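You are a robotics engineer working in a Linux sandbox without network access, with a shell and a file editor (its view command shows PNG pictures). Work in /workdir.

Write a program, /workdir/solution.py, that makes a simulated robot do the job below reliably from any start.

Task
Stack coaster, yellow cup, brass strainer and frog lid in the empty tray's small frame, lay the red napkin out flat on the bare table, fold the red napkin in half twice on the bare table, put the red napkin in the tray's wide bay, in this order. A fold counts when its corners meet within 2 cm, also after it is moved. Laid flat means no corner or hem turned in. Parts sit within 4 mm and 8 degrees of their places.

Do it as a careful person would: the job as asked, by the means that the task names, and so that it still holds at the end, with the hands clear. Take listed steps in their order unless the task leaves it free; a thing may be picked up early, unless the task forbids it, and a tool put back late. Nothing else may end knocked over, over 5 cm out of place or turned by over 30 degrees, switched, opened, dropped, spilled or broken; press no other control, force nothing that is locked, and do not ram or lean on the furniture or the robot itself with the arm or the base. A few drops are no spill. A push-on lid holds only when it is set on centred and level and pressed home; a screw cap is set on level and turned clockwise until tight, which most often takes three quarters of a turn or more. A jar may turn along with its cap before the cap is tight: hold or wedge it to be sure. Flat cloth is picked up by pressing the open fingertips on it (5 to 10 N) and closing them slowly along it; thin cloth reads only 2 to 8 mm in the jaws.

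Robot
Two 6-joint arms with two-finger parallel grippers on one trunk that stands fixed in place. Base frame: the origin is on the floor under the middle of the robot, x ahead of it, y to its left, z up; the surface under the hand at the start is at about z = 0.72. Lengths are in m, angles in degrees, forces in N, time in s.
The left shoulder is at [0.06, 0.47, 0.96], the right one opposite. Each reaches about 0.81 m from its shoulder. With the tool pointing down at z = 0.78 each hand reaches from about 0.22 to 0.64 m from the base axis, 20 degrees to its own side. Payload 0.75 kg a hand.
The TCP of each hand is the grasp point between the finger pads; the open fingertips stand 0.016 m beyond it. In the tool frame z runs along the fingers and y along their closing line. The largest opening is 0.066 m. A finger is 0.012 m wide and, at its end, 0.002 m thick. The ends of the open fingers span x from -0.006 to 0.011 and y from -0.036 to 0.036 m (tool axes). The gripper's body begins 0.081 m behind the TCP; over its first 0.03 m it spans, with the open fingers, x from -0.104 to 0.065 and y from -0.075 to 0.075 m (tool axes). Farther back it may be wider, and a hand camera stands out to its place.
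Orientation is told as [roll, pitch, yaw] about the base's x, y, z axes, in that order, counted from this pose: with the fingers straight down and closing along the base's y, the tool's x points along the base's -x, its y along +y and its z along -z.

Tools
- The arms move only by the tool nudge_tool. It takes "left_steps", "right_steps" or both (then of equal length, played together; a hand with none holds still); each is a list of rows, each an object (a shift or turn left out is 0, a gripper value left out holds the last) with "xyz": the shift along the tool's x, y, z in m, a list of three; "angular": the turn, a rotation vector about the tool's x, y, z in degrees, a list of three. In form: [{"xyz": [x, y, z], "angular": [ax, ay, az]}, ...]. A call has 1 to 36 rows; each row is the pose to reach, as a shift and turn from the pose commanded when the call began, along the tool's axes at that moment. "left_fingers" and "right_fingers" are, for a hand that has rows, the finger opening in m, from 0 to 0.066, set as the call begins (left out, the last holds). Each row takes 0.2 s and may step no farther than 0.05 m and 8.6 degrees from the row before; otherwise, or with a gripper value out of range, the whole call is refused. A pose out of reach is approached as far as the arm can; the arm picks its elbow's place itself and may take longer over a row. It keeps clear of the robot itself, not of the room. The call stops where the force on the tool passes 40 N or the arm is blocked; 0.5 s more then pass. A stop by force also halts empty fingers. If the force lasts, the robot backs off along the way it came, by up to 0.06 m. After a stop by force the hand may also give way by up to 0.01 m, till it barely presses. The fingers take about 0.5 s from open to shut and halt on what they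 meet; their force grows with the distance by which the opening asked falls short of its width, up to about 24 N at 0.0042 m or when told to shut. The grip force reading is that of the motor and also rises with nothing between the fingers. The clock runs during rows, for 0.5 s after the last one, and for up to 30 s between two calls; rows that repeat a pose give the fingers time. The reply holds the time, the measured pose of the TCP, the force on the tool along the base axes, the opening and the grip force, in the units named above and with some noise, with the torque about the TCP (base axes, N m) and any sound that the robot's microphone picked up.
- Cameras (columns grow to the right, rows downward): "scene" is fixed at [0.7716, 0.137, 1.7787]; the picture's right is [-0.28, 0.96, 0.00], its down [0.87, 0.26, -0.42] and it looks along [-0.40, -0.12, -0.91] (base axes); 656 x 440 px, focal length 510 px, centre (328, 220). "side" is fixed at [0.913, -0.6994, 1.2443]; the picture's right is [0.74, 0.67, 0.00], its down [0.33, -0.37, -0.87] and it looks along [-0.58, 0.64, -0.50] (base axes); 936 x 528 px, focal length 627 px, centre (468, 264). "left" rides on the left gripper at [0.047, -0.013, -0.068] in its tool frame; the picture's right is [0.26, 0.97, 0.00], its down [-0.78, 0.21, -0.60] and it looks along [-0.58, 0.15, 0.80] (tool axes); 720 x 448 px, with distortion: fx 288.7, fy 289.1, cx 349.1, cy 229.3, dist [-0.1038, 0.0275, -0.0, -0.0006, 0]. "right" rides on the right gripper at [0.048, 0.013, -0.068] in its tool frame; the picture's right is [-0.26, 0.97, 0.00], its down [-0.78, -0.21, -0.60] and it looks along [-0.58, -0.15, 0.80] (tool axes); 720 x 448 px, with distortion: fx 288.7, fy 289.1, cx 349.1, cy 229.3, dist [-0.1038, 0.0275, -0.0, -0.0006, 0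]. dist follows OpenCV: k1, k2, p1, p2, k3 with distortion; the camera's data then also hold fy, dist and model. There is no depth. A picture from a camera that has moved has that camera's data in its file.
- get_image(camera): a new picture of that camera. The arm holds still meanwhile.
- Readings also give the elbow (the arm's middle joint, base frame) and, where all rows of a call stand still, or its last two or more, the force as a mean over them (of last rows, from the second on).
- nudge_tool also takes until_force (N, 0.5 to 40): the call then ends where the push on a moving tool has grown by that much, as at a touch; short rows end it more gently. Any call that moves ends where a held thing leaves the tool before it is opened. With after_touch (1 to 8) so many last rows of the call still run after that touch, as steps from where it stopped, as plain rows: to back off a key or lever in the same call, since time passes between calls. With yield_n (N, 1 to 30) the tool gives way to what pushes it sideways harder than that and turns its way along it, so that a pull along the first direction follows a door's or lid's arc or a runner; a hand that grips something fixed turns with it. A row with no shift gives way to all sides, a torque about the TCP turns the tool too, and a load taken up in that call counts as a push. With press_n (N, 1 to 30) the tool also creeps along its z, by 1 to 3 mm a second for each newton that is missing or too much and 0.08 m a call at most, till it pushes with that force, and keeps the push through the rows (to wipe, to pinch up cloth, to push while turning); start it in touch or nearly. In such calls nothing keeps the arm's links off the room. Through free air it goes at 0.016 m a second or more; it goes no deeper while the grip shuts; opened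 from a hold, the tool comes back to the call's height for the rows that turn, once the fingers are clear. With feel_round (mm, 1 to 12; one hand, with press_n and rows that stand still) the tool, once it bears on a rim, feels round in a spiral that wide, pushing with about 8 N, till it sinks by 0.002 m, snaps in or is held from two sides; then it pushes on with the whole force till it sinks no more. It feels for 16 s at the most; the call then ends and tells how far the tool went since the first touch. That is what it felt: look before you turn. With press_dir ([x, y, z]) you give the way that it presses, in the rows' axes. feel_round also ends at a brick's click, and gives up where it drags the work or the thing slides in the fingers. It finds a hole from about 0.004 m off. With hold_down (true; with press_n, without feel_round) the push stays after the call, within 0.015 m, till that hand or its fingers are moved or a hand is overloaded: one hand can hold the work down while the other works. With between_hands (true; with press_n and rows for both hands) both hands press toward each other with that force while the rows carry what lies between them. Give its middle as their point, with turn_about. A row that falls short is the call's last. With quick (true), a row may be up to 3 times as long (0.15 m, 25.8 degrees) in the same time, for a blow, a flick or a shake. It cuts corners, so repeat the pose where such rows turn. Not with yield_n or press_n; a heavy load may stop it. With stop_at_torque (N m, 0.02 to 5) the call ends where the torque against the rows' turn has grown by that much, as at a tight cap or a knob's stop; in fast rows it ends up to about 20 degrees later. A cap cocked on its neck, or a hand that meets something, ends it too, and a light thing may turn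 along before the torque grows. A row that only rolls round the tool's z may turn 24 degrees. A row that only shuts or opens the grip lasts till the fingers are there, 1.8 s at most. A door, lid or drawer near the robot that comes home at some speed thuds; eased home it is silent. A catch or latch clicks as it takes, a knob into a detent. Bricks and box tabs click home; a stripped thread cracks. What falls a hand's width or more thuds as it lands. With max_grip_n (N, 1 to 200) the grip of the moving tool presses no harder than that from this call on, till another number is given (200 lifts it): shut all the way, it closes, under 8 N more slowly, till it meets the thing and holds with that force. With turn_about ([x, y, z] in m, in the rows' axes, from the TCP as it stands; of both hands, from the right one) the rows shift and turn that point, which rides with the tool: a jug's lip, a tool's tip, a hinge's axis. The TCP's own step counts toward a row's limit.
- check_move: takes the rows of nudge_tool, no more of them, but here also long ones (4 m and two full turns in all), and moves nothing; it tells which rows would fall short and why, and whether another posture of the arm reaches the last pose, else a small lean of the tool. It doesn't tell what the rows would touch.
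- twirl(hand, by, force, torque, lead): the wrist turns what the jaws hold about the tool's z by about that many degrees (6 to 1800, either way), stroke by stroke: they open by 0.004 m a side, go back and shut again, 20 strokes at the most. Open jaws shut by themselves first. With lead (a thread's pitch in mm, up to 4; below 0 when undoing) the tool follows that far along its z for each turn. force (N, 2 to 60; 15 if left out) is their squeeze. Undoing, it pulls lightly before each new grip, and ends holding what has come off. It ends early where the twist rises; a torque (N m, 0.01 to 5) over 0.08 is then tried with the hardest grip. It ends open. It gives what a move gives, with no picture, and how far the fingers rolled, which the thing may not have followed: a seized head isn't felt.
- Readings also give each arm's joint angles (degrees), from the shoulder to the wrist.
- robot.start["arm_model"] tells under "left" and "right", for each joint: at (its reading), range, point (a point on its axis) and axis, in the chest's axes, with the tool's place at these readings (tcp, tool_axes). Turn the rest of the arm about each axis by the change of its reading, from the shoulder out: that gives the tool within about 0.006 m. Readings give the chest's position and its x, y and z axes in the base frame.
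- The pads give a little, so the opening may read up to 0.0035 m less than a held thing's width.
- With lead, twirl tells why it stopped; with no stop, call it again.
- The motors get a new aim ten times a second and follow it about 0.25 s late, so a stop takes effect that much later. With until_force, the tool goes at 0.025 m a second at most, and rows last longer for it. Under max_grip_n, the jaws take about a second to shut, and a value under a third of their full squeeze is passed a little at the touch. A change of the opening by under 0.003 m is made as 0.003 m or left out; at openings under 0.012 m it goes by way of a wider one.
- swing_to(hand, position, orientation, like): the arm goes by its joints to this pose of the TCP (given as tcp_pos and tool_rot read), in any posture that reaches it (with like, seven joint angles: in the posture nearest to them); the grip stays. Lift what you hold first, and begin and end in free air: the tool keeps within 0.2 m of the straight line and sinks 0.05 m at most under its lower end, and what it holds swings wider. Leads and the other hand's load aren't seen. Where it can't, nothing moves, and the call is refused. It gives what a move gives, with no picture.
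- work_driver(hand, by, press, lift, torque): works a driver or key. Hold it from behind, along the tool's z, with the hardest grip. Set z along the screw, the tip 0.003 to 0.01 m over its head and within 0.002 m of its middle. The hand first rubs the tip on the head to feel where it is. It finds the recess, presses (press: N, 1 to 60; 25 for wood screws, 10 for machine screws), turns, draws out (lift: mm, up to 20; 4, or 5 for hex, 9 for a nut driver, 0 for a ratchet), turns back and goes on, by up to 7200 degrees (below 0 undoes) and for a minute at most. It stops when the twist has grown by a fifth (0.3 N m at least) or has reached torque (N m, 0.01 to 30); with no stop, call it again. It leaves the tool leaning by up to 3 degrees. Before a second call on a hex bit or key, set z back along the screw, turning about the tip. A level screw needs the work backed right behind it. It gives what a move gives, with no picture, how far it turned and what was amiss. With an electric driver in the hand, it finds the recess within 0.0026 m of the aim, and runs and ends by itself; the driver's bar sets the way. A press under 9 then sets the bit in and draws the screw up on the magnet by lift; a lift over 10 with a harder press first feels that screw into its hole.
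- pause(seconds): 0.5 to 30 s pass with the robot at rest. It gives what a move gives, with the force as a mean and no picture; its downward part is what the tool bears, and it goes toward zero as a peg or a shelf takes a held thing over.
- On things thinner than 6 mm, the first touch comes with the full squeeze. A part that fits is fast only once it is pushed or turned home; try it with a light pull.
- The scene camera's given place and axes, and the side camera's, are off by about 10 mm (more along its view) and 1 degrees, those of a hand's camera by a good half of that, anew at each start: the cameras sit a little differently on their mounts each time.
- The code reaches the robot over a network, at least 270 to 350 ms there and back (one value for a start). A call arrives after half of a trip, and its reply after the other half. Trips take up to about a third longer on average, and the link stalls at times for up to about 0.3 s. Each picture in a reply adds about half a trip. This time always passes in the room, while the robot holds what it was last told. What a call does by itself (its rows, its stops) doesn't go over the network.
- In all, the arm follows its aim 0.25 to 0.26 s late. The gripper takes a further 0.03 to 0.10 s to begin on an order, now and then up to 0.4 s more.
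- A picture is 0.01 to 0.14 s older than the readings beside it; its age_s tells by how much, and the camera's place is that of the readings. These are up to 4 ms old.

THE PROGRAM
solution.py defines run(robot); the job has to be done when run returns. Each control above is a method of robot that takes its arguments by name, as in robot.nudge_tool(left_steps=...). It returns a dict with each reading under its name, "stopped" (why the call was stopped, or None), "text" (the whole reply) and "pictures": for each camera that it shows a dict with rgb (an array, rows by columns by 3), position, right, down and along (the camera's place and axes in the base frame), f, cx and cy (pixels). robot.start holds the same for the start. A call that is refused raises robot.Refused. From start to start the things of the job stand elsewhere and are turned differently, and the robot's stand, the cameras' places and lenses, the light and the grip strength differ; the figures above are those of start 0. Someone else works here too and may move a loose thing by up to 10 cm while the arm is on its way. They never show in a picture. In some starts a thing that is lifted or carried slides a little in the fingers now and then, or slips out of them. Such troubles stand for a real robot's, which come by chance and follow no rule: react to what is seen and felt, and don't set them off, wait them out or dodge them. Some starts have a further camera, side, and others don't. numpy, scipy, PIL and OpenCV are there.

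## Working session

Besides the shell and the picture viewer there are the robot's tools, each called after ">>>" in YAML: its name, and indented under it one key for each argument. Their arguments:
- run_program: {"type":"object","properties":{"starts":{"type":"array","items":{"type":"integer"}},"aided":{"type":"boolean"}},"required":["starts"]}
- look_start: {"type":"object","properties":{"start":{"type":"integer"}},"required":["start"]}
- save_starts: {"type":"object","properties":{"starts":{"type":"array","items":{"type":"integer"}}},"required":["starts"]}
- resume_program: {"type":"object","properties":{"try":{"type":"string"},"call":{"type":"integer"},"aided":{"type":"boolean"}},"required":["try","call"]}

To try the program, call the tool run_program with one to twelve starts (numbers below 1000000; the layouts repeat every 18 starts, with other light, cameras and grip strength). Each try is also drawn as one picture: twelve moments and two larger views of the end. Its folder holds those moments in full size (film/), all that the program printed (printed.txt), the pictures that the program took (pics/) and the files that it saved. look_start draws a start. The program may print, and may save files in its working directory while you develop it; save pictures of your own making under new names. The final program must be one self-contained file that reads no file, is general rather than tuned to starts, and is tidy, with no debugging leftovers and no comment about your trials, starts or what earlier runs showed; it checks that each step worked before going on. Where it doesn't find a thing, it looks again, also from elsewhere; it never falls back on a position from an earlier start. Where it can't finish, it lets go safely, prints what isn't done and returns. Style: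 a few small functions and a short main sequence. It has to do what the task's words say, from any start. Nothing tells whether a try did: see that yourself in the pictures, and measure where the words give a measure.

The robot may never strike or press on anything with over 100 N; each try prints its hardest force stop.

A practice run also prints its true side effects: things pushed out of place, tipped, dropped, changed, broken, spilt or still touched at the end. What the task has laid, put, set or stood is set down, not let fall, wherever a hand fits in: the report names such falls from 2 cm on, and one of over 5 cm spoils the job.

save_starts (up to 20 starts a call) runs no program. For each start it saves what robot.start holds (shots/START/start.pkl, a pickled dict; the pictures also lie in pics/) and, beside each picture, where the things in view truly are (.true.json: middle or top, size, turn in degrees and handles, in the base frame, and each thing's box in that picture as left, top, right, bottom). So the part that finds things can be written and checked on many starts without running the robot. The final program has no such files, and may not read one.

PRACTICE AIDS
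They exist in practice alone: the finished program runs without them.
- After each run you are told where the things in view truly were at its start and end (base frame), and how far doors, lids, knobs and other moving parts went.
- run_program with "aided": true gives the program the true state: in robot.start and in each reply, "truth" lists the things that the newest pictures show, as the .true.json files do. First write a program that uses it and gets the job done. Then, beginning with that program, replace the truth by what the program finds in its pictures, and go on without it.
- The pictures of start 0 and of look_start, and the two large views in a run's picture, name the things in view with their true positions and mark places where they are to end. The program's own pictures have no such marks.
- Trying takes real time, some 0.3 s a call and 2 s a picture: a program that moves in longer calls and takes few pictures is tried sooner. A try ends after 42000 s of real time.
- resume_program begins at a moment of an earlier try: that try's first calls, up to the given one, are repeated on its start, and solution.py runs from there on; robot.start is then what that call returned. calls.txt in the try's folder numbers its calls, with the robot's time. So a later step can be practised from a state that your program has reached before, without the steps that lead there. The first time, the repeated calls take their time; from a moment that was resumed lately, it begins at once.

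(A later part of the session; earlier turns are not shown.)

```bash
cd /workdir && cat src/a_base.py src/b1_room.py src/b2_robot.py
```

```text
"""Stacks a guest tea set in its tray, then lays out, folds and stows the napkin.

The scene camera finds things and checks each step; the hand cameras calibrate the arms
and measure close up. A hand's pose is that of the point between its fingertips.
Lengths are in metres and angles in degrees unless a comment says otherwise.
"""
import copy

import cv2
import numpy as np
from scipy import ndimage
from scipy.optimize import least_squares
from scipy.spatial.transform import Rotation

TABLE = 0.72                 # height of the table top
TIP = 0.016                  # fingertips beyond the TCP
OPEN = 0.066                 # largest finger opening
UP = np.array([0.0, 0.0, 1.0])


class Trouble(Exception):
    """A step that could not be done."""


# ---------------------------------------------------------------- geometry

def turn(vector):
    """Rotation matrix of a rotation vector in radians."""
    return cv2.Rodrigues(np.asarray(vector, float))[0]


def frame(rotation=np.eye(3), position=(0, 0, 0)):
    pose = np.eye(4)
    pose[:3, :3], pose[:3, 3] = rotation, position
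    return pose


def level(position, yaw=0.0):
    return frame(turn(UP * np.radians(yaw)), position)


def hand_pose(tip, yaw=0.0, lean=0.0):
    """Fingers down, closing across the heading yaw and leaning toward it."""
    return level(tip, yaw) @ frame(turn([0, -np.radians(lean), 0]) @ np.diag([-1.0, 1, -1]))


def aimed(target, yaw, lean, away):
    """A hand pose at a distance from the target, which then shows clear of the fingers in its camera."""
    return hand_pose(target, yaw, lean) @ frame(position=[0.3 * away - 0.014, 0, -away])


def shifted(pose, by):
    return frame(position=by) @ pose


def nudged(pose, change):
    """The pose after a shift and a turn (radians) about its own origin."""
    return frame(turn(change[3:]) @ pose[:3, :3], pose[:3, 3] + change[:3])


def apply(pose, points):
    return np.asarray(points) @ pose[:3, :3].T + pose[:3, 3]


def gap(a, b):
    """Shift and rotation vector (radians) from pose a to pose b, in base axes."""
    return b[:3, 3] - a[:3, 3], Rotation.from_matrix(b[:3, :3] @ a[:3, :3].T).as_rotvec()


def between(a, b, share):
    shift, spin = gap(a, b)
    return frame(turn(spin * share) @ a[:3, :3], a[:3, 3] + shift * share)


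def norm(v):
    return np.linalg.norm(v, axis=-1)


def dot(a, b):
    return np.sum(a * b, axis=-1)


def unit(v):
    return v / (norm(v)[..., None] + 1e-12)


def heading(v):
    return np.degrees(np.arctan2(v[1], v[0]))


def toward(yaw):
    return np.array([np.cos(np.radians(yaw)), np.sin(np.radians(yaw)), 0.0])


def wrap(angle, period=360):
    return (angle + period / 2) % period - period / 2


def at_height(point, height):
    return np.array([point[0], point[1], TABLE + height])


# ---------------------------------------------------------------- keeping clear

def hand_balls():
    """Balls that enclose a hand, fingers first: x, y, z and radius in its frame, and the side it opens to."""
    fingers = [(0, side * r / 2, -back, r, side) for back, r in ((.03, .009), (.055, .015), (.08, .021))
               for side in (-1, 1)]
    rail = [(x, y, -.11, .017, 0) for x in (-.015, .015) for y in (-.06, -.03, 0, .03, .06)]
    camera = [(x, y, -.093, .016, 0) for x in (.04, .053) for y in (-.012, .012)]
    rest = [(-.05, 0, -.125, .025, 0), (-.085, 0, -.125, .028, 0), (-.085, 0, -.15, .025, 0),
            (0, 0, -.15, .04, 0), (0, 0, -.19, .04, 0)]
    return np.array(fingers + rail + camera + rest)


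class Room:
    """What the arms must keep clear of, and how far poses fail to."""

    BALLS = hand_balls()
    RADII = np.r_[BALLS[:, 3], [.04] * 5]
    MARGIN = 0.007

    def __init__(self):
        self.boxes, self.edge = {}, None
        self.put("platform", [-.04, 0, .81], [.218, .62, .05])

    def put(self, name, middle, half, yaw=0.0):
        self.boxes[name] = (level(middle, yaw), np.array(half))

    def top_near(self, point, radius):
        """The height of the tallest thing on the table within a radius of a point."""
        return max([TABLE] + [pose[2, 3] + half[2] for pose, half in self.boxes.values() if norm(
            np.maximum(np.abs((point - pose[:3, 3]) @ pose[:3, :2]) - half[:2], 0)) <= radius])

    def bare(self, points, margin):
        """Whether all points lie on the bare table, with a margin to its edge and to the things on it."""
        return all(point[0] > self.edge + margin and self.top_near(point, margin) == TABLE for point in points)

    def arm_strain(self, arm, poses, width):
        """For a stack of poses: the centres of the arm's balls, and by how much each limit is passed."""
        elbow, wrist, angles = arm.posture(poses)
        local = self.BALLS[:, :3] + np.outer(self.BALLS[:, 4], [0, width / 2, 0])
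        hand = np.einsum("nij,kj->nki", poses[:, :3, :3], local) + poses[:, None, :3, 3]
        balls = np.hstack([hand, wrist[:, None] + (elbow - wrist)[:, None] * np.linspace(0, 1, 5)[:, None]])
        span = norm(wrist - arm.shoulder)[:, None]
        down, aside = angles[:, 1:2] * np.cos(np.radians(angles[:, :1])), angles[:, 1:2] * np.sin(np.radians(angles[:, :1]))
        over = [span - 0.57, 0.2 - span, (np.abs(angles[:, 1:]) - [118, 162]) / 500, (29 - down - np.hypot(aside, 10)) / 500,
                (TABLE + self.MARGIN + self.RADII - balls[..., 2])[:, 6:]]
        for pose, half in self.boxes.values():
            beyond = np.abs((balls - pose[:3, 3]) @ pose[:3, :3]) - half
            over.append(self.RADII + self.MARGIN - norm(np.maximum(beyond, 0)) - np.minimum(beyond.max(-1), 0))
        return balls, np.hstack(over)

    def strain(self, poses, widths):
        """By how much each limit is passed, for stacks of poses of one or both arms."""
        parts = [self.arm_strain(arm, poses[arm], widths[arm]) for arm in poses]
        over = [part[1] for part in parts]
        if len(parts) == 2:
            apart = norm(parts[0][0][:, :, None] - parts[1][0][:, None]) - self.RADII - self.RADII[:, None]
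            over.append(1.5 * self.MARGIN - apart.min(-1))
        return np.maximum(np.hstack(over), 0)

    def ease(self, goals, widths, give, change=None):
        """Poses near the goals that pass no limit, the change that leads to them and the strain left.

        give tells, for each arm that may yield, how readily it does: the shift, then the turns
        about its heading, its closing line and the vertical.
        """
        scale = np.concatenate([np.r_[[g[0]] * 3, np.radians(g[1:])] for g in give.values()])
        last = np.zeros(len(scale)) if change is None else change
        change, probes = last, np.vstack([np.zeros(len(scale)), np.eye(len(scale)) * 0.01])

        def varied(changes):
            poses = {arm: np.repeat(goal[None], len(changes), 0) for arm, goal in goals.items()}
            for arm, part in zip(give, np.split(changes * scale, len(give), 1)):
                axes = level([0, 0, 0], heading(goals[arm][:3, 1]) - 90)[:3, :3]
                tilt, spin = (Rotation.from_rotvec(part[:, 3:] * share @ axes.T) for share in ([1, 1, 0], [0, 0, 1]))
                poses[arm][:, :3, :3] = (spin * tilt).as_matrix() @ goals[arm][:3, :3]
                poses[arm][:, :3, 3] += part[:, :3]
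            return poses

        for count in range(30):
            over = self.strain(varied(change + probes), widths) / 0.001
            slope = (over[1:] - over[0]) / 0.01
            step = np.linalg.solve(slope @ slope.T + np.eye(len(scale)), -slope @ over[0] - change + 0.5 * last)
            if norm(step) < 0.01:
                break
            change = change + step / max(1, norm(step) / (0.5 * 0.85 ** count))
        poses = varied(change[None])
        return {arm: poses[arm][0] for arm in give}, change, self.strain(poses, widths).max()


# ---------------------------------------------------------------- the robot

# How readily a hand yields, as Room.ease takes it.
FREE = (0.01, 15, 15, 15)    # empty, in the air
HELD = (0, 15, 20, 15)       # with cloth in its fingers
LEVEL = (0, 0, 15, 4)        # both fingertips at one height


class Arm:
    """Kinematics of one arm, with its lag and the errors that its readings do not show."""

    JOINTS = [0, 1, 3, 4, 5, 6]
    # Spread of the errors: joint zeros (radians), base shift, camera shift and turn.
    SPREAD = np.array([.012, .008, .008, .04, .04, .05] + [.006] * 3 + [.004] * 3 + [.008] * 3)
    # How far friction lets each joint trail its command.
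    PLAY = np.radians([.15, .65, .42, .1, .12, .1])

    def __init__(self, side, start):
        model, chest = start["arm_model"][side], np.array(start["chest position"])
        self.side = side
        self.zero = np.radians(model["at"])[self.JOINTS]
        self.limits = np.radians(model["range"])[self.JOINTS]
        self.points = np.array(model["point"])[self.JOINTS] + chest
        self.axes = unit(np.array(model["axis"])[self.JOINTS])
        tool = Rotation.from_matrix(np.array(model["tool_axes"]).T).as_matrix()
        self.tool = frame(tool, model["tcp"] + chest) @ frame(position=UP * TIP)
        self.shoulder = self.points[1]
        self.error, self.wood = np.zeros(len(self.SPREAD)), None
        self.floor = 0.0             # how high the fingertips seem to be when they touch the table
        self.note(start)
        self.play = np.zeros(6)
        self.take_stock()

    def note(self, reply):
        angles = Rotation.from_euler("xyz", reply[self.side + "_tool_rot"], degrees=True)
        tcp = frame(angles.as_matrix() @ np.diag([-1.0, 1, -1]), reply[self.side + "_tcp_pos"])
        self.read = tcp @ frame(position=UP * TIP)
        self.joints = self.solve(self.read, np.radians(reply[self.side + "_joint angles"])[self.JOINTS])[0]
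        self.width = reply[self.side + "_grip_width"]

    def take_stock(self):
        """Counts what the hand has missed so far as done, so that the next move makes up for it."""
        self.sent = self.chain(self.joints + self.play)[0]

    def chain(self, joints):
        """The hand's pose, and a point and the axis of each joint."""
        pose, points, axes = np.eye(4), [], []
        for point, axis, angle in zip(self.points, self.axes, joints - self.zero):
            points.append(apply(pose, point))
            axes.append(pose[:3, :3] @ axis)
            spin = turn(axis * angle)
            pose = pose @ frame(spin, point - spin @ point)
        return pose @ self.tool, np.array(points), np.array(axes)

    def solve(self, pose, joints):
        """Joint angles near the given ones for a pose, and how far they miss it."""
        for _ in range(25):
            now, points, axes = self.chain(joints)
            miss = np.concatenate(gap(now, pose))
            if norm(miss) < 2e-5:
                break
            slope = np.hstack([np.cross(axes, now[:3, 3] - points), axes]).T
            step = slope.T @ np.linalg.solve(slope @ slope.T + 1e-4 * np.eye(6), miss)
            joints = np.clip(joints + step / max(1, 2 * norm(step)), *self.limits.T)
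        return joints, norm(miss)

    def posture(self, poses):
        """For a stack of hand poses: elbows, wrists, and the wrist's swing, bend and roll in degrees."""
        fingers = poses[:, :3, 2]
        wrist = poses[:, :3, 3] - 0.216 * fingers
        span = norm(wrist - self.shoulder)[:, None]
        out = (wrist - self.shoulder) / span
        hinge = unit(np.cross(UP, out))
        along = (span ** 2 + 0.306 ** 2 - 0.3 ** 2) / (2 * span)
        elbow = self.shoulder + out * along + np.cross(out, hinge) * np.sqrt(np.maximum(0.306 ** 2 - along ** 2, 0))
        fore = unit(wrist - elbow)
        axis = unit(np.cross(fore, fingers))
        swing, roll, flat = (np.arctan2(dot(np.cross(a, b), about), dot(a, b)) for a, b, about in (
            (hinge, axis, fore), (axis, poses[:, :3, 1], fingers), (hinge, poses[:, :3, 1], fingers)))
        bend = np.arccos(np.clip(dot(fore, fingers), -1, 1))
        return elbow, wrist, np.degrees([swing, bend, flat + wrap(roll - flat, 2 * np.pi)]).T

    def halfway(self, a, b):
        """A pose between two, on the way round that the wrist can roll."""
        outward = np.array([heading(pose[:3, 3] - self.shoulder) for pose in (a, b)])
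        first, last = outward + wrap([heading(pose[:3, 1]) - 90 for pose in (a, b)] - outward)
        half = np.r_[0, 0, 0, UP * np.radians(last - first) / 2]
        return between(nudged(a, half), nudged(b, -half), 0.5)

    def true_pose(self, joints, error):
        return shifted(self.chain(joints + error[:6])[0], error[6:9])

    @property
    def pose(self):
        return self.true_pose(self.joints, self.error)

    @property
    def tip(self):
        return self.pose[:3, 3]

    def pressing(self, force):
        """The options that make a call press straight down."""
        return {"press_n": force, "press_dir": (-self.pose[2, :3]).tolist()}

    def outline(self):
        """Centres and radii of balls that cover the whole arm."""
        elbow, wrist, _ = self.posture(self.pose[None])
        links = np.vstack([np.linspace(wrist[0], elbow[0], 12), np.linspace(elbow[0], self.shoulder, 10)])
        hand = Room.BALLS[:, :3] + np.outer(Room.BALLS[:, 4], [0, self.width / 2, 0])
        tips = [(0, side * self.width / 2, -back) for side in (-1, 1) for back in (.005, .017, .042)]
        return (np.vstack([apply(self.pose, np.vstack([hand, tips])), links]),
                np.r_[Room.BALLS[:, 3], [.005, .007, .012] * 2, [.03] * 12, [.045] * 10])

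    def lead(self, poses):
        """Commands that take the hand truly through the poses, each with the joints' share of play."""
        joints, anchor, play, last, out = self.joints, self.joints, self.play, self.sent, []
        for pose in poses:
            joints = self.solve(shifted(pose, -self.error[6:9]), joints + self.error[:6])[0] - self.error[:6]
            moved = np.abs(joints - anchor) > 0.001
            play = np.where(moved, self.PLAY * np.sign(joints - anchor), play)
            anchor = np.where(moved, joints, anchor)
            command = self.chain(anchor + play)[0]
            shift, spin = gap(last, command)
            last = between(last, command, 1 / max(1, norm(shift) / 0.046, norm(spin) / 0.11))
            out.append((last, play))
        return out

    def row(self, command):
        """The step from the last command to this one, as nudge_tool takes it."""
        step = frame(position=UP * TIP) @ np.linalg.inv(self.sent) @ command @ frame(position=-UP * TIP)
        return {"xyz": step[:3, 3].tolist(),
                "angular": Rotation.from_matrix(step[:3, :3]).as_rotvec(degrees=True).tolist()}


class Rig:
    """Both arms and the cameras."""

    def __init__(self, robot):
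        self.robot = robot
        self.left, self.right = Arm("left", robot.start), Arm("right", robot.start)
        self.arms = (self.left, self.right)
        self.room, self.stand = Room(), Stand()

    def look(self, arm=None):
        """A new picture from a hand's camera, or else from the scene camera."""
        mount = arm or self.stand
        picture = self.robot.get_image(camera=mount.side)["pictures"][mount.side]
        return View(picture, mount, [other for other in self.arms if other is not arm])

    def ease(self, stations, give, grip=None, alone=False):
        """The stations, changed so as to keep clear and in reach, and the worst strain that is left."""
        eased, change, worst = [], None, 0.0
        widths = {arm: arm.width if grip is None or arm not in stations[0] else opening(grip, arm) for arm in self.arms}
        for goals in stations:
            others = {} if alone else now(self.arms)
            poses, change, strain = self.room.ease({**others, **goals}, widths, {arm: give for arm in goals}, change)
            eased.append(poses)
            worst = max(worst, strain)
        return eased, worst

    def steer(self, *stations, give=HELD, **options):
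        """A move on which the hands turn aside as far as they must, and pass by a station that stops them."""
        way = fill([now(stations[0]), *stations], 0.04, 12)
        way, strain = self.ease(way, give, options.get("grip"))
        if strain > Room.MARGIN:
            raise Trouble("no clear way for the arms")
        for attempt in range(3):
            if self.move(*way, **options):
                return True
            reached = np.argmin([sum(norm(arm.tip - goal[:3, 3]) for arm, goal in goals.items()) for goals in way])
            way = way[reached + 2:] or way[-1:]
        return False

    def travel(self, goals, over=0.13, give=FREE, speed=0.17, **options):
        """Takes the hands up to a height over the table, across and down to their goals."""
        def raised(pose):
            return shifted(pose, UP * max(0, TABLE + over - pose[2, 3]))

        first, last = ({arm: raised(poses[arm]) for arm in goals} for poses in (now(goals), goals))
        halfway = {arm: arm.halfway(first[arm], last[arm]) for arm in goals}
        return self.steer(first, halfway, last, goals, give=give, speed=speed, **options)

    def move(self, *stations, speed=0.14, grip=None, free=True, **options):
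        """Takes the hands through stations, each a pose for every moving arm. True unless stopped.

        What a free move misses, the next one makes up for; not so where a touch may hold it back.
        """
        arms = list(stations[0])
        dense = fill([now(arms), *stations], 0.2 * speed, 5.0)
        plans = {arm: arm.lead([station[arm] for station in dense]) for arm in arms}
        for first in range(0, len(dense), 27):
            part = {arm: plan[first:first + 27] for arm, plan in plans.items()}
            if not self.send({arm: [arm.row(pose) for pose, _ in plan] for arm, plan in part.items()}, grip, options):
                return False
            for arm, plan in part.items():
                arm.sent, arm.play = plan[-1]
        for arm in arms:
            if free:
                arm.take_stock()
        return True

    def send(self, rows, grip, options):
        call = dict(options)
        for arm in rows:
            call[arm.side + "_steps"] = rows[arm]
            if grip is not None:
                call[arm.side + "_fingers"] = float(opening(grip, arm))
        try:
            reply = self.robot.nudge_tool(**call)
        except self.robot.Refused as refusal:
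            raise Trouble(f"a move was refused ({refusal})")
        short = bool(reply["stopped"]) or "out of reach" in reply["text"]
        for arm in self.arms:
            arm.note(reply)
            if arm in rows and (short or "press_n" in options):
                arm.take_stock()
        return not short

    def lower(self, goals, hover=0.005, within=0.0012, point=(0, 0, 0)):
        """Stops over the goals to correct what a point of the hand misses, then goes down. False if held up."""
        def off(arm):
            return norm(apply(arm.pose - goals[arm], point)[:2]) > within

        if not self.move(lifted(goals, hover), speed=0.045):
            return False
        for _ in range(4):
            if arms := list(filter(off, goals)):
                self.move({arm: shifted(goals[arm], UP * (arm.tip[2] - goals[arm][2, 3] - .0005)) for arm in arms})
        return self.move(goals, speed=0.02, free=False) and all(arm.tip[2] < goals[arm][2, 3] + .004 for arm in goals)

    def stay(self, arms, rows=1, grip=None, **options):
        self.send({arm: [{"xyz": [0, 0, 0]}] * rows for arm in arms}, grip, options)

    def press(self, arm, force, rows, grip=None, **options):
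        self.stay([arm], rows, grip, **arm.pressing(force), **options)


def now(arms):
    return {arm: arm.pose for arm in arms}


def opening(grip, arm):
    """A grip is one opening for all hands, or one for each."""
    return grip[arm] if isinstance(grip, dict) else grip


def lifted(poses, height):
    return {arm: shifted(pose, UP * height) for arm, pose in poses.items()}


def fill(stations, shift, spin):
    """The stations after the first, with more between them so that no step exceeds shift or spin."""
    dense = []
    for last, goals in zip(stations, stations[1:]):
        gaps = [gap(last[arm], goals[arm]) for arm in goals]
        count = max(1, int(np.ceil(max(max(norm(s) / shift, np.degrees(norm(r)) / spin) for s, r in gaps))))
        dense += [{arm: between(last[arm], goals[arm], (k + 1) / count) for arm in goals} for k in range(count)]
    return dense
```

```bash
cd /workdir && cat src/c_vision.py src/d_survey.py
```

```text
# ---------------------------------------------------------------- pictures

class Stand:
    """The scene camera's mount: its shift and turn from the given place."""

    SPREAD = np.array([.015] * 3 + [.025] * 3)
    side = "scene"

    def __init__(self):
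        self.error, self.wood = np.zeros(6), None


class View:
    """One picture, and the way between its pixels and the base frame."""

    def __init__(self, picture, mount, others=()):
        self.rgb, self.mount = np.asarray(picture["rgb"]), mount
        axes = np.array([picture["right"], picture["down"], picture["along"]]).T
        self.given = frame(Rotation.from_matrix(axes).as_matrix(), picture["position"])
        self.lens = np.array([[picture["f"], 0, picture["cx"]],
                              [0, picture.get("fy", picture["f"]), picture["cy"]], [0, 0, 1.0]])
        self.warp = np.array(picture.get("dist", np.zeros(5)), float)
        self.clear = np.ones(self.rgb.shape[:2], np.float32)
        if isinstance(mount, Arm):
            self.joints, self.width = mount.joints, mount.width
            self.given = np.linalg.inv(mount.read) @ self.given
        self.known = None
        self.mask_arms(others)
        soft = cv2.GaussianBlur(self.rgb.astype(np.float32), (0, 0), 0.7)
        logs = np.log(soft + 8)
        self.warmth = (soft[..., 0] - soft[..., 2]) / (soft.sum(2) + 10)
        self.tints = np.dstack([logs[..., 0] - logs[..., 1], logs[..., 1] - logs[..., 2], np.log(soft.mean(2) + 8)])
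        if mount.wood is None:
            tints, seen = self.from_above(grid([.36, -.4], [.7, .3], .005), wood=0)
            bright = tints[seen][tints[seen][:, 2] > np.percentile(tints[seen][:, 2], 40)]
            mount.wood = np.median(bright, 0)

    def poses(self):
        """The poses of the hand, if any, and of the camera, with the mount's errors as now known."""
        error = self.mount.error
        if self.known is None or (self.known[0] != error).any():
            hand = self.mount.true_pose(self.joints, error) if isinstance(self.mount, Arm) else np.eye(4)
            self.known = error.copy(), hand, hand @ nudged(self.given, error[-6:])
        return self.known[1:]

    hand = property(lambda self: self.poses()[0])
    pose = property(lambda self: self.poses()[1])

    def shows(self, point, within=9.0):
        """Whether a point falls on the picture; for a hand's camera, also whether it is this near."""
        near = norm(point - self.pose[:3, 3]) < within or isinstance(self.mount, Stand)
        return near and bool(np.all(np.abs(self.project(point) / self.clear.shape[::-1] - 0.5) < 0.55))

    def mask_arms(self, others):
        """Marks the pixels that the camera's own fingers or the other arms may cover."""
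        eye = self.pose[:3, 3]
        if isinstance(self.mount, Arm):
            for side in (-1, 1):
                outline = [(x, side * (self.width / 2 + y), -back) for back, x0, x1, y1 in FINGER
                           for x in (x0, x1) for y in (-.002, y1)]
                pixels = self.project(apply(self.hand, outline)).astype(np.int32)
                cv2.fillConvexPoly(self.clear, cv2.convexHull(pixels), 0)
        for arm in others:
            for ball, radius in zip(*arm.outline()):
                if (ball - eye) @ self.pose[:3, 2] > 0.5 * norm(ball - eye):
                    size = self.lens[0, 0] * (radius + 0.003) / ((ball - eye) @ self.pose[:3, 2])
                    cv2.circle(self.clear, self.project(ball).astype(int).tolist(), int(size), 0, -1)

    def without(self, *things):
        """The same picture with these things masked."""
        view = copy.copy(self)
        view.clear = self.clear.copy()
        for thing in things:
            pixels = self.project(apply(thing.pose, thing.hull * [1.1, 1.1, 1])).astype(np.int32)
            cv2.fillConvexPoly(view.clear, cv2.convexHull(pixels), 0)
        return view

    def project(self, points):
        """Pixels of points; those far outside the field of view stay far outside."""
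        seen = (np.asarray(points) - self.pose[:3, 3]) @ self.pose[:3, :3]
        depth = np.maximum(seen[..., 2], 1e-3)
        x, y = seen[..., 0] / depth, seen[..., 1] / depth
        k1, k2, p1, p2, k3 = self.warp
        r = np.minimum(x * x + y * y, 4)
        gain = 1 + r * (k1 + r * (k2 + r * k3))
        u = x * gain + 2 * p1 * x * y + p2 * (r + 2 * x * x)
        v = y * gain + 2 * p2 * x * y + p1 * (r + 2 * y * y)
        return np.stack([u, v], -1) * self.lens[[0, 1], [0, 1]] + self.lens[:2, 2]

    def rays(self, pixels):
        pixels = np.asarray(pixels, float).reshape(-1, 1, 2)
        flat = cv2.undistortPointsIter(pixels, self.lens, self.warp, None, None, (3, 30, 1e-9))[:, 0]
        return unit(np.c_[flat, np.ones(len(flat))] @ self.pose[:3, :3].T)

    def ground(self, pixels, height=0.0):
        """Where the pixels' rays meet a level plane this high over the table."""
        rays, eye = self.rays(pixels), self.pose[:3, 3]
        return eye + rays * ((TABLE + height - eye[2]) / np.minimum(rays[:, 2], -1e-3))[:, None]

    def from_above(self, points, wood=None):
        """The tints at a grid of points, less those of the table's wood, and which points are in sight.

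        Tints are the logs of red over green, of green over blue and of the brightness.
        """
        pixels = self.project(points)
        return sample(self.tints, pixels) - (self.mount.wood if wood is None else wood), sample(self.clear, pixels) > .99


# A finger's outline: distance from its tip, extent along the tool's x, thickness.
FINGER = ((-.002, -.008, .008, .004), (.02, -.011, .013, .014), (.045, -.018, .018, .03), (.07, -.024, .021, .035))


def sample(image, pixels):
    pixels = np.clip(pixels, -9, 9999).astype(np.float32)
    return cv2.remap(image, pixels[..., 0], pixels[..., 1], cv2.INTER_LINEAR)


def grid(low, high, cell, height=0.0):
    x, y = np.meshgrid(np.arange(low[0], high[0], cell), np.arange(low[1], high[1], cell), indexing="ij")
    return np.dstack([x, y, np.full(x.shape, TABLE + height)])


def adjust(terms, unknowns, scale, rounds=3):
    """Robust least squares on the errors of the unknowns. A term is a function and what it depends on."""
    slots = [(holder, k) for holder in unknowns for k in np.flatnonzero(holder.SPREAD)]
    spread = np.array([holder.SPREAD[k] for holder, k in slots])
    for _ in range(rounds):
        normal, slope = np.eye(len(slots)), np.array([holder.error[k] for holder, k in slots]) / spread
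        for misses, *holders in terms:
            base, columns = misses(), []
            used = [i for i, (holder, _) in enumerate(slots) if holder in holders]
            for i in used:
                holder, k = slots[i]
                holder.error[k] += 1e-3 * spread[i]
                columns.append((misses() - base) / 1e-3)
                holder.error[k] -= 1e-3 * spread[i]
            weighted = np.reshape(columns, (len(used), len(base))) / (scale ** 2 + base ** 2) / 4
            normal[np.ix_(used, used)] += weighted @ np.reshape(columns, weighted.shape).T
            slope[used] += weighted @ base
        for (holder, k), step in zip(slots, np.linalg.solve(normal, slope) * spread):
            holder.error[k] -= step


# ---------------------------------------------------------------- things of known shape

class Thing:
    """A thing of the job: its outline, its colour and where it is thought to be."""

    # How freely a fit may shift and turn it.
    LYING = np.array([.03, .03, 0, 0, 0, .2])
    LOOSE = np.array([.004, .004, .004, .06, .06, .03])

    def __init__(self, name, rings, colour, height, contrast=lambda warmth, *tints: warmth):
        """rings: half length, half width, corner radius and height of its sections, in mm.

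        colour tells how like it the tints are at that height; contrast falls across its outline.
        """
        self.name, self.colour, self.height, self.contrast = name, colour, height, contrast
        self.half = np.max(rings, 0)[:2] / 1000
        self.corner = max(rings)[2] / 1000
        self.round = self.corner >= self.half.max()
        angles = np.radians(np.concatenate([np.linspace(0, 90, 9) + 90 * k for k in range(4)]))
        signs = np.repeat([[1, 1], [-1, 1], [-1, -1], [1, -1]], 9, 0)
        self.hull = np.vstack([np.c_[signs * [a - r, b - r] + r * np.c_[np.cos(angles), np.sin(angles)], [z] * 36]
                               for a, b, r, z in rings]) / 1000
        self.put(np.eye(4))

    def put(self, pose, spread=LYING):
        self.seat, self.error = pose, np.zeros(6)
        self.SPREAD = spread * [1, 1, 1, 1, 1, not self.round]

    @property
    def pose(self):
        return nudged(self.seat, self.error)

    @property
    def place(self):
        return self.pose[:3, 3]

    @property
    def yaw(self):
        return heading(self.pose[:3, 0])

    def spot(self, view, low, high, cell=0.003, yaw=None):
        """The best match of its colour and outline in an area: the pose and a score up to 1."""
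        rim = self.half.max() * 1.5
        points = grid(np.array(low[:2]) - rim, np.array(high[:2]) + rim, cell, self.height)
        tints, seen = view.from_above(points)
        likeness = np.clip(self.colour(*np.moveaxis(tints, -1, 0)), 0, 1).astype(np.float32) * seen
        reach = np.arange(-int(rim / cell), int(rim / cell) + 1) * cell
        offsets, edge = np.dstack(np.meshgrid(reach, reach, indexing="ij")), len(reach) // 2
        best = (None, -1)
        turns = np.arange(-45, 45 if self.half[0] == self.half[1] else 135, 6) if yaw is None else [yaw - 5, yaw, yaw + 5]
        for yaw in [0] if self.round else turns:
            beyond = np.abs(offsets @ level([0, 0, 0], yaw)[:2, :2]) - self.half + self.corner
            out = norm(np.maximum(beyond, 0)) - self.corner
            inner, outer = (out <= 0).astype(np.float32), ((out > .004) & (out < .013)).astype(np.float32)
            inside, around, shown = (cv2.filter2D(image, -1, part / part.sum())[edge:-edge, edge:-edge] for image, part
                                     in ((likeness, inner), (likeness, outer), (seen.astype(np.float32), outer)))
            score = inside - around - (1 - shown) / 2
            at = np.unravel_index(score.argmax(), score.shape)
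            if score[at] > best[1]:
                best = level(at_height(points[edge:, edge:][at], 0), yaw), score[at]
        return best

    def edges(self, view, reach):
        """A term that tells how far its outline lies from the edges seen within reach pixels, and their share."""
        away = apply(self.pose, self.hull) - view.pose[:3, 3]
        corners = self.hull[cv2.convexHull((away[:, :2] / -away[:, 2:] * 1000).astype(np.float32), returnPoints=False)[:, 0]]
        sides = np.roll(corners, -1, 0) - corners
        run = np.r_[0, np.cumsum(norm(sides))]
        marks = np.linspace(0, run[-1], 48 if self.half.max() < .05 else 120, endpoint=False)
        index = np.searchsorted(run, marks, "right") - 1
        points = corners[index] + unit(sides[index]) * (marks - run[index])[:, None]
        pixels = view.project(apply(self.pose, points))
        outward = unit(view.project(apply(self.pose, points + unit(sides[index]) * 1e-4)) - pixels) @ [[0, 1], [-1, 0]]
        steps = np.arange(-reach, reach + 0.1, 0.5)
        lines = pixels[:, None] + outward[:, None] * steps[:, None]
        image = self.contrast(sample(view.warmth, lines), *np.moveaxis(sample(view.tints, lines) - view.mount.wood, -1, 0))
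        fall = -ndimage.gaussian_filter1d(image, 2, order=1) * (sample(view.clear, lines) > .99)
        peak = np.argmax(fall * np.exp(-0.5 * (steps / reach) ** 2), 1).clip(1, len(steps) - 2)
        before, top, after = (fall[np.arange(len(peak)), peak + k] for k in (-1, 0, 1))
        offset = steps[peak] + 0.25 * np.clip((before - after) / np.minimum(before - 2 * top + after, -1e-9), -1, 1)
        shown = sample(view.clear, lines[:, ::max(1, len(steps) // 2)]).min(1) > .99
        good = shown & (top > 0.004)
        points, outward, found = points[good], outward[good], (pixels + outward * offset[:, None])[good]
        share = np.sum(good & (np.abs(offset) < 1.5)) / max(shown.sum(), 0.4 * len(good))
        return (lambda: dot(view.project(apply(self.pose, points)) - found, outward), view.mount, self), share

    def fit(self, views, reaches=(16, 10, 6, 4, 3)):
        """Moves it onto its edges in the pictures. Tells the share of its visible outline that matches."""
        for reach in reaches:
            adjust([self.edges(view, reach)[0] for view in views], [self], max(reach / 5, 0.6), rounds=2)
        return np.mean([self.edges(view, 4)[1] for view in views])


def turned(*profile):
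    """The sections of a round thing from its radii and heights."""
    return [(radius, radius, radius, height) for radius, height in profile]


def band(value, low, high, soft):
    return np.minimum(value - low, high - value) / soft + 0.5


def near_frog(red, yellow):
    return ndimage.maximum_filter(ndimage.uniform_filter(1.0 * ((red < -.17) & (yellow > .3)), 3), 13)


TRAY = Thing("tray", [(95, 140, 8.5, 5), (95, 140, 8.5, 14), (92.6, 137.6, 8.5, 0)],
             lambda red, yellow, light: np.minimum(band(red, .09, .45, .08), band(yellow, .08, .6, .08)), .012)
DISH = Thing("dish", [(86, 86, 21, 19), (75, 75, 21, 0)],
             lambda red, yellow, light: np.maximum(red / .5, band(yellow, .12, .6, .1)), .02)
COASTER = Thing("coaster", [(40 - inset, 27 - inset, 2.6 - inset, z) for inset, z in
                            ((2.5, 0), (.7, .7), (0, 2.5), (0, 11.5), (.7, 13.3), (2.5, 14))] + turned((24, 17)),
                lambda red, yellow, light: np.minimum(-light / .5, band(red - yellow, .06, .35, .08)), .01,
                lambda warmth, red, yellow, light: (red - yellow) / 2 - light / 40)
CUP = Thing("cup", turned((26.2, 50), (27.6, 48), (27.3, 20), (25.5, 14), (20, 4)),
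            lambda red, yellow, light: np.minimum((yellow - .4) / .3, 1 - near_frog(red, yellow)), .035)
STRAINER = Thing("strainer", turned((26.2, 31.5), (26.2, 24), (19, 0)),
                 lambda red, yellow, light: np.min([(yellow + light.clip(0)) / .25, (.75 - yellow) / .15,
                                                    1 - near_frog(red, yellow)], 0), .025,
                 lambda warmth, red, yellow, light: warmth + .3 * light.clip(0))
BORE = Thing("strainer's bore", turned((19.6, 32)), None, .032, lambda warmth, red, yellow, light: -light / 3)
LID = Thing("lid", turned((26.4, 9.6), (26.4, 6)),
            lambda red, yellow, light: np.minimum(yellow / .4, near_frog(red, yellow)), .01)
PARTS = (COASTER, CUP, STRAINER, LID)
THINGS = (TRAY, DISH, *PARTS)


# ---------------------------------------------------------------- the survey

def park(rig, arms=None):
    """Takes the hands up and out of the scene camera's way."""
    goals = {arm: hand_pose([.16, .22 * side, .97], -70 * side) for arm, side in zip(rig.arms, (1, -1))
             if arm in (arms or rig.arms) and norm(arm.tip - [.16, .22 * side, .97]) > 0.03}
    if goals:
        rig.travel(goals, grip=OPEN)


def find_crate(view):
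    """The corner of the tall yellow crate that is nearest to the work, or None."""
    red, yellow, light = np.moveaxis(view.tints - view.mount.wood, -1, 0)
    labels, _ = ndimage.label(ndimage.binary_opening((yellow - 1.5 * red + light.clip(0) / 2 > .4) & (view.clear > 0)))
    sizes = np.bincount(labels[labels > 0], minlength=1)
    if sizes.max() < 1200:
        return None
    pixels = np.argwhere(labels == sizes.argmax())[:, ::-1]
    rim, foot = (np.percentile(view.ground(pixels, height), 0.2, axis=0) for height in (0.31, 0))
    return np.maximum(rim, foot - 0.012)


def find_edge(view):
    """How far ahead the table begins."""
    points = grid([TRAY.place[0] - .17, DISH.place[1] + .13], TRAY.place - [.085, .15, 0], .003)
    tints = np.median(view.from_above(points)[0], 1) * [3, 3, 1]
    return points[1 + norm(tints[2:] - tints[:-2]).argmax(), 0, 0] + .005


def mark(room, *things):
    """Tells the room where these things stand."""
    for thing in things:
        top = thing.hull[:, 2].max() + (0.025 if thing is LID else 0.002)
        room.put(thing.name, thing.place + UP * top / 2, [*thing.half, top / 2], thing.yaw)


def furnish(room, view, margin):
    """Tells the room where the table's edge, the tray, the dish and the crate are."""
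    room.edge = find_edge(view)
    mark(room, TRAY, DISH)
    corner = find_crate(view)
    if corner is not None:
        room.put("crate", at_height(corner + 0.2, 0.155), np.array([.2, .2, .155]) + margin)


def find_parts(view, parts, low, high):
    """Puts each part where it matches best and no other has been found. Returns those found."""
    view, found = copy.copy(view), []
    view.clear = view.clear.copy()
    for part in parts:
        pose, score = part.spot(view, low, high)
        if score > 0.55:
            part.put(pose)
            found.append(part)
            cv2.fillConvexPoly(view.clear, cv2.convexHull(view.project(apply(pose, part.hull)).astype(np.int32)), 0)
    return found


def first_look(rig):
    """Finds all things roughly in the scene picture."""
    for attempt in range(3):
        view = rig.look()
        missing = []
        for thing, low, high in ((TRAY, [.2, 0], [.65, .6]), (DISH, [.2, -.6], [.75, 0])):
            pose, score = thing.spot(view, low, high, cell=0.004)
            thing.put(pose)
            missing += [thing] * bool(score < 0.45)
        found = find_parts(view, PARTS, [TRAY.place[0] - .14, DISH.place[1] + .13], TRAY.place + [.35, .02, 0])
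        missing += [part for part in PARTS if part not in found]
        if not missing:
            return view
    raise Trouble("cannot find the " + ", ".join(thing.name for thing in missing))


def tour(rig):
    """Pictures of the things from both hands, in many postures."""
    near = sorted((part.place for part in PARTS), key=lambda place: norm(place - rig.right.shoulder))
    tray, dish, middle = TRAY.place, DISH.place, (near[0] + near[1]) / 2
    stops = [((tray, 0, 0, .24), (near[0], 30, 35, .2)),
             ((tray, 35, 0, .15), (middle, 70, 40, .14)),
             ((tray - [0, .06, 0], -20, 15, .1), (near[0], 120, 20, .12)),
             ((tray, -70, -10, .17), (dish, 90, 15, .15)),
             ((near[2], -30, 35, .16), (dish, 0, 0, .2)),
             ((middle, -100, 30, .13), (dish, -45, 15, .11)),
             ((near[0], -30, 15, .11), (dish, 20, -20, .13))]
    views = []
    for stop in stops:
        rig.travel({arm: aimed(*aim) for arm, aim in zip(rig.arms, stop)}, over=0.09)
        views += [rig.look(arm) for arm in rig.arms]
    return views


def fingertips(arm, views):
    """A term that ties a hand's camera to its open fingertips, which are dark in all its pictures."""
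    view = views[0]
    light = np.sort([view.rgb.max(2) for view in views], 0)[-2]
    dark = np.argwhere(ndimage.binary_opening(light < 0.6 * np.exp(arm.wood[2]), np.ones((2, 2))))[:, ::-1]
    tips = np.array([[.006, side * (view.width / 2 + .0005), 0] for side in (-1, 1)])

    def pixels(points):
        return view.project(apply(view.hand, points))

    near = [dark[norm(dark - pixel) < 60] for pixel in pixels(tips)]
    if not all(map(len, near)):
        raise Trouble(f"cannot see the {arm.side} fingertips")
    found = [part[np.argmax(part @ way)] for part, way in zip(near, pixels(tips * [1, .97, 1] + UP * .002) - pixels(tips))]
    return lambda: np.repeat(pixels(tips) - found, 25), arm


def sighting(thing, view):
    """A term that ties a thing to where its colour shows in a picture, or None."""
    if not view.shows(thing.place, 0.55):
        return None
    pose, score = thing.spot(view, thing.place - .06, thing.place + .06, cell=0.004, yaw=thing.yaw)
    pixel = view.project(pose[:3, 3] + UP * thing.height)
    return (lambda: view.project(thing.place + UP * thing.height) - pixel, view.mount, thing) if score > 0.6 else None


def calibrate(rig, views):
    """Finds the errors of the arms and the cameras, together with the places of the things."""
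    unknowns = [*rig.arms, rig.stand, *THINGS]
    tips = [fingertips(arm, [view for view in views if view.mount is arm]) for arm in rig.arms]
    adjust(tips, unknowns, 5)
    sightings = [term for view in views for thing in THINGS if (term := sighting(thing, view))]
    for scale in (12, 5, 2, 2):
        adjust(tips + sightings, unknowns, scale)
    for reach in (16, 16, 12, 12, 10, 8, 8, 6, 6, 5, 4, 4, 3, 3):
        edges = [thing.edges(view, reach) for view in views for thing in THINGS if view.shows(thing.place, 0.55)]
        adjust(tips + [term for term, _ in edges], unknowns, max(reach / 4, 0.6), rounds=2)
    return np.mean([share for _, share in edges])


def survey(rig):
    """Finds all things and calibrates the arms and the cameras on them."""
    for attempt in range(2):
        park(rig)
        scene = first_look(rig)
        furnish(rig.room, scene, 0.035)
        if calibrate(rig, [scene, *tour(rig)]) > 0.45:
            return furnish(rig.room, scene, 0.003)
    raise Trouble("the cameras do not agree on where the things are")


def look_over(rig):
    """A scene picture with the hands out of the way. Finds the tray and the dish again if they have moved."""
    park(rig)
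    view = rig.look()
    for thing in (TRAY, DISH):
        pose, score = thing.spot(view, thing.place - .12, thing.place + .12, cell=0.004)
        if score > 0.45 and norm(pose[:3, 3] - thing.place) > .015:
            thing.put(pose)
            thing.fit([view])
            mark(rig.room, thing)
    return view
```

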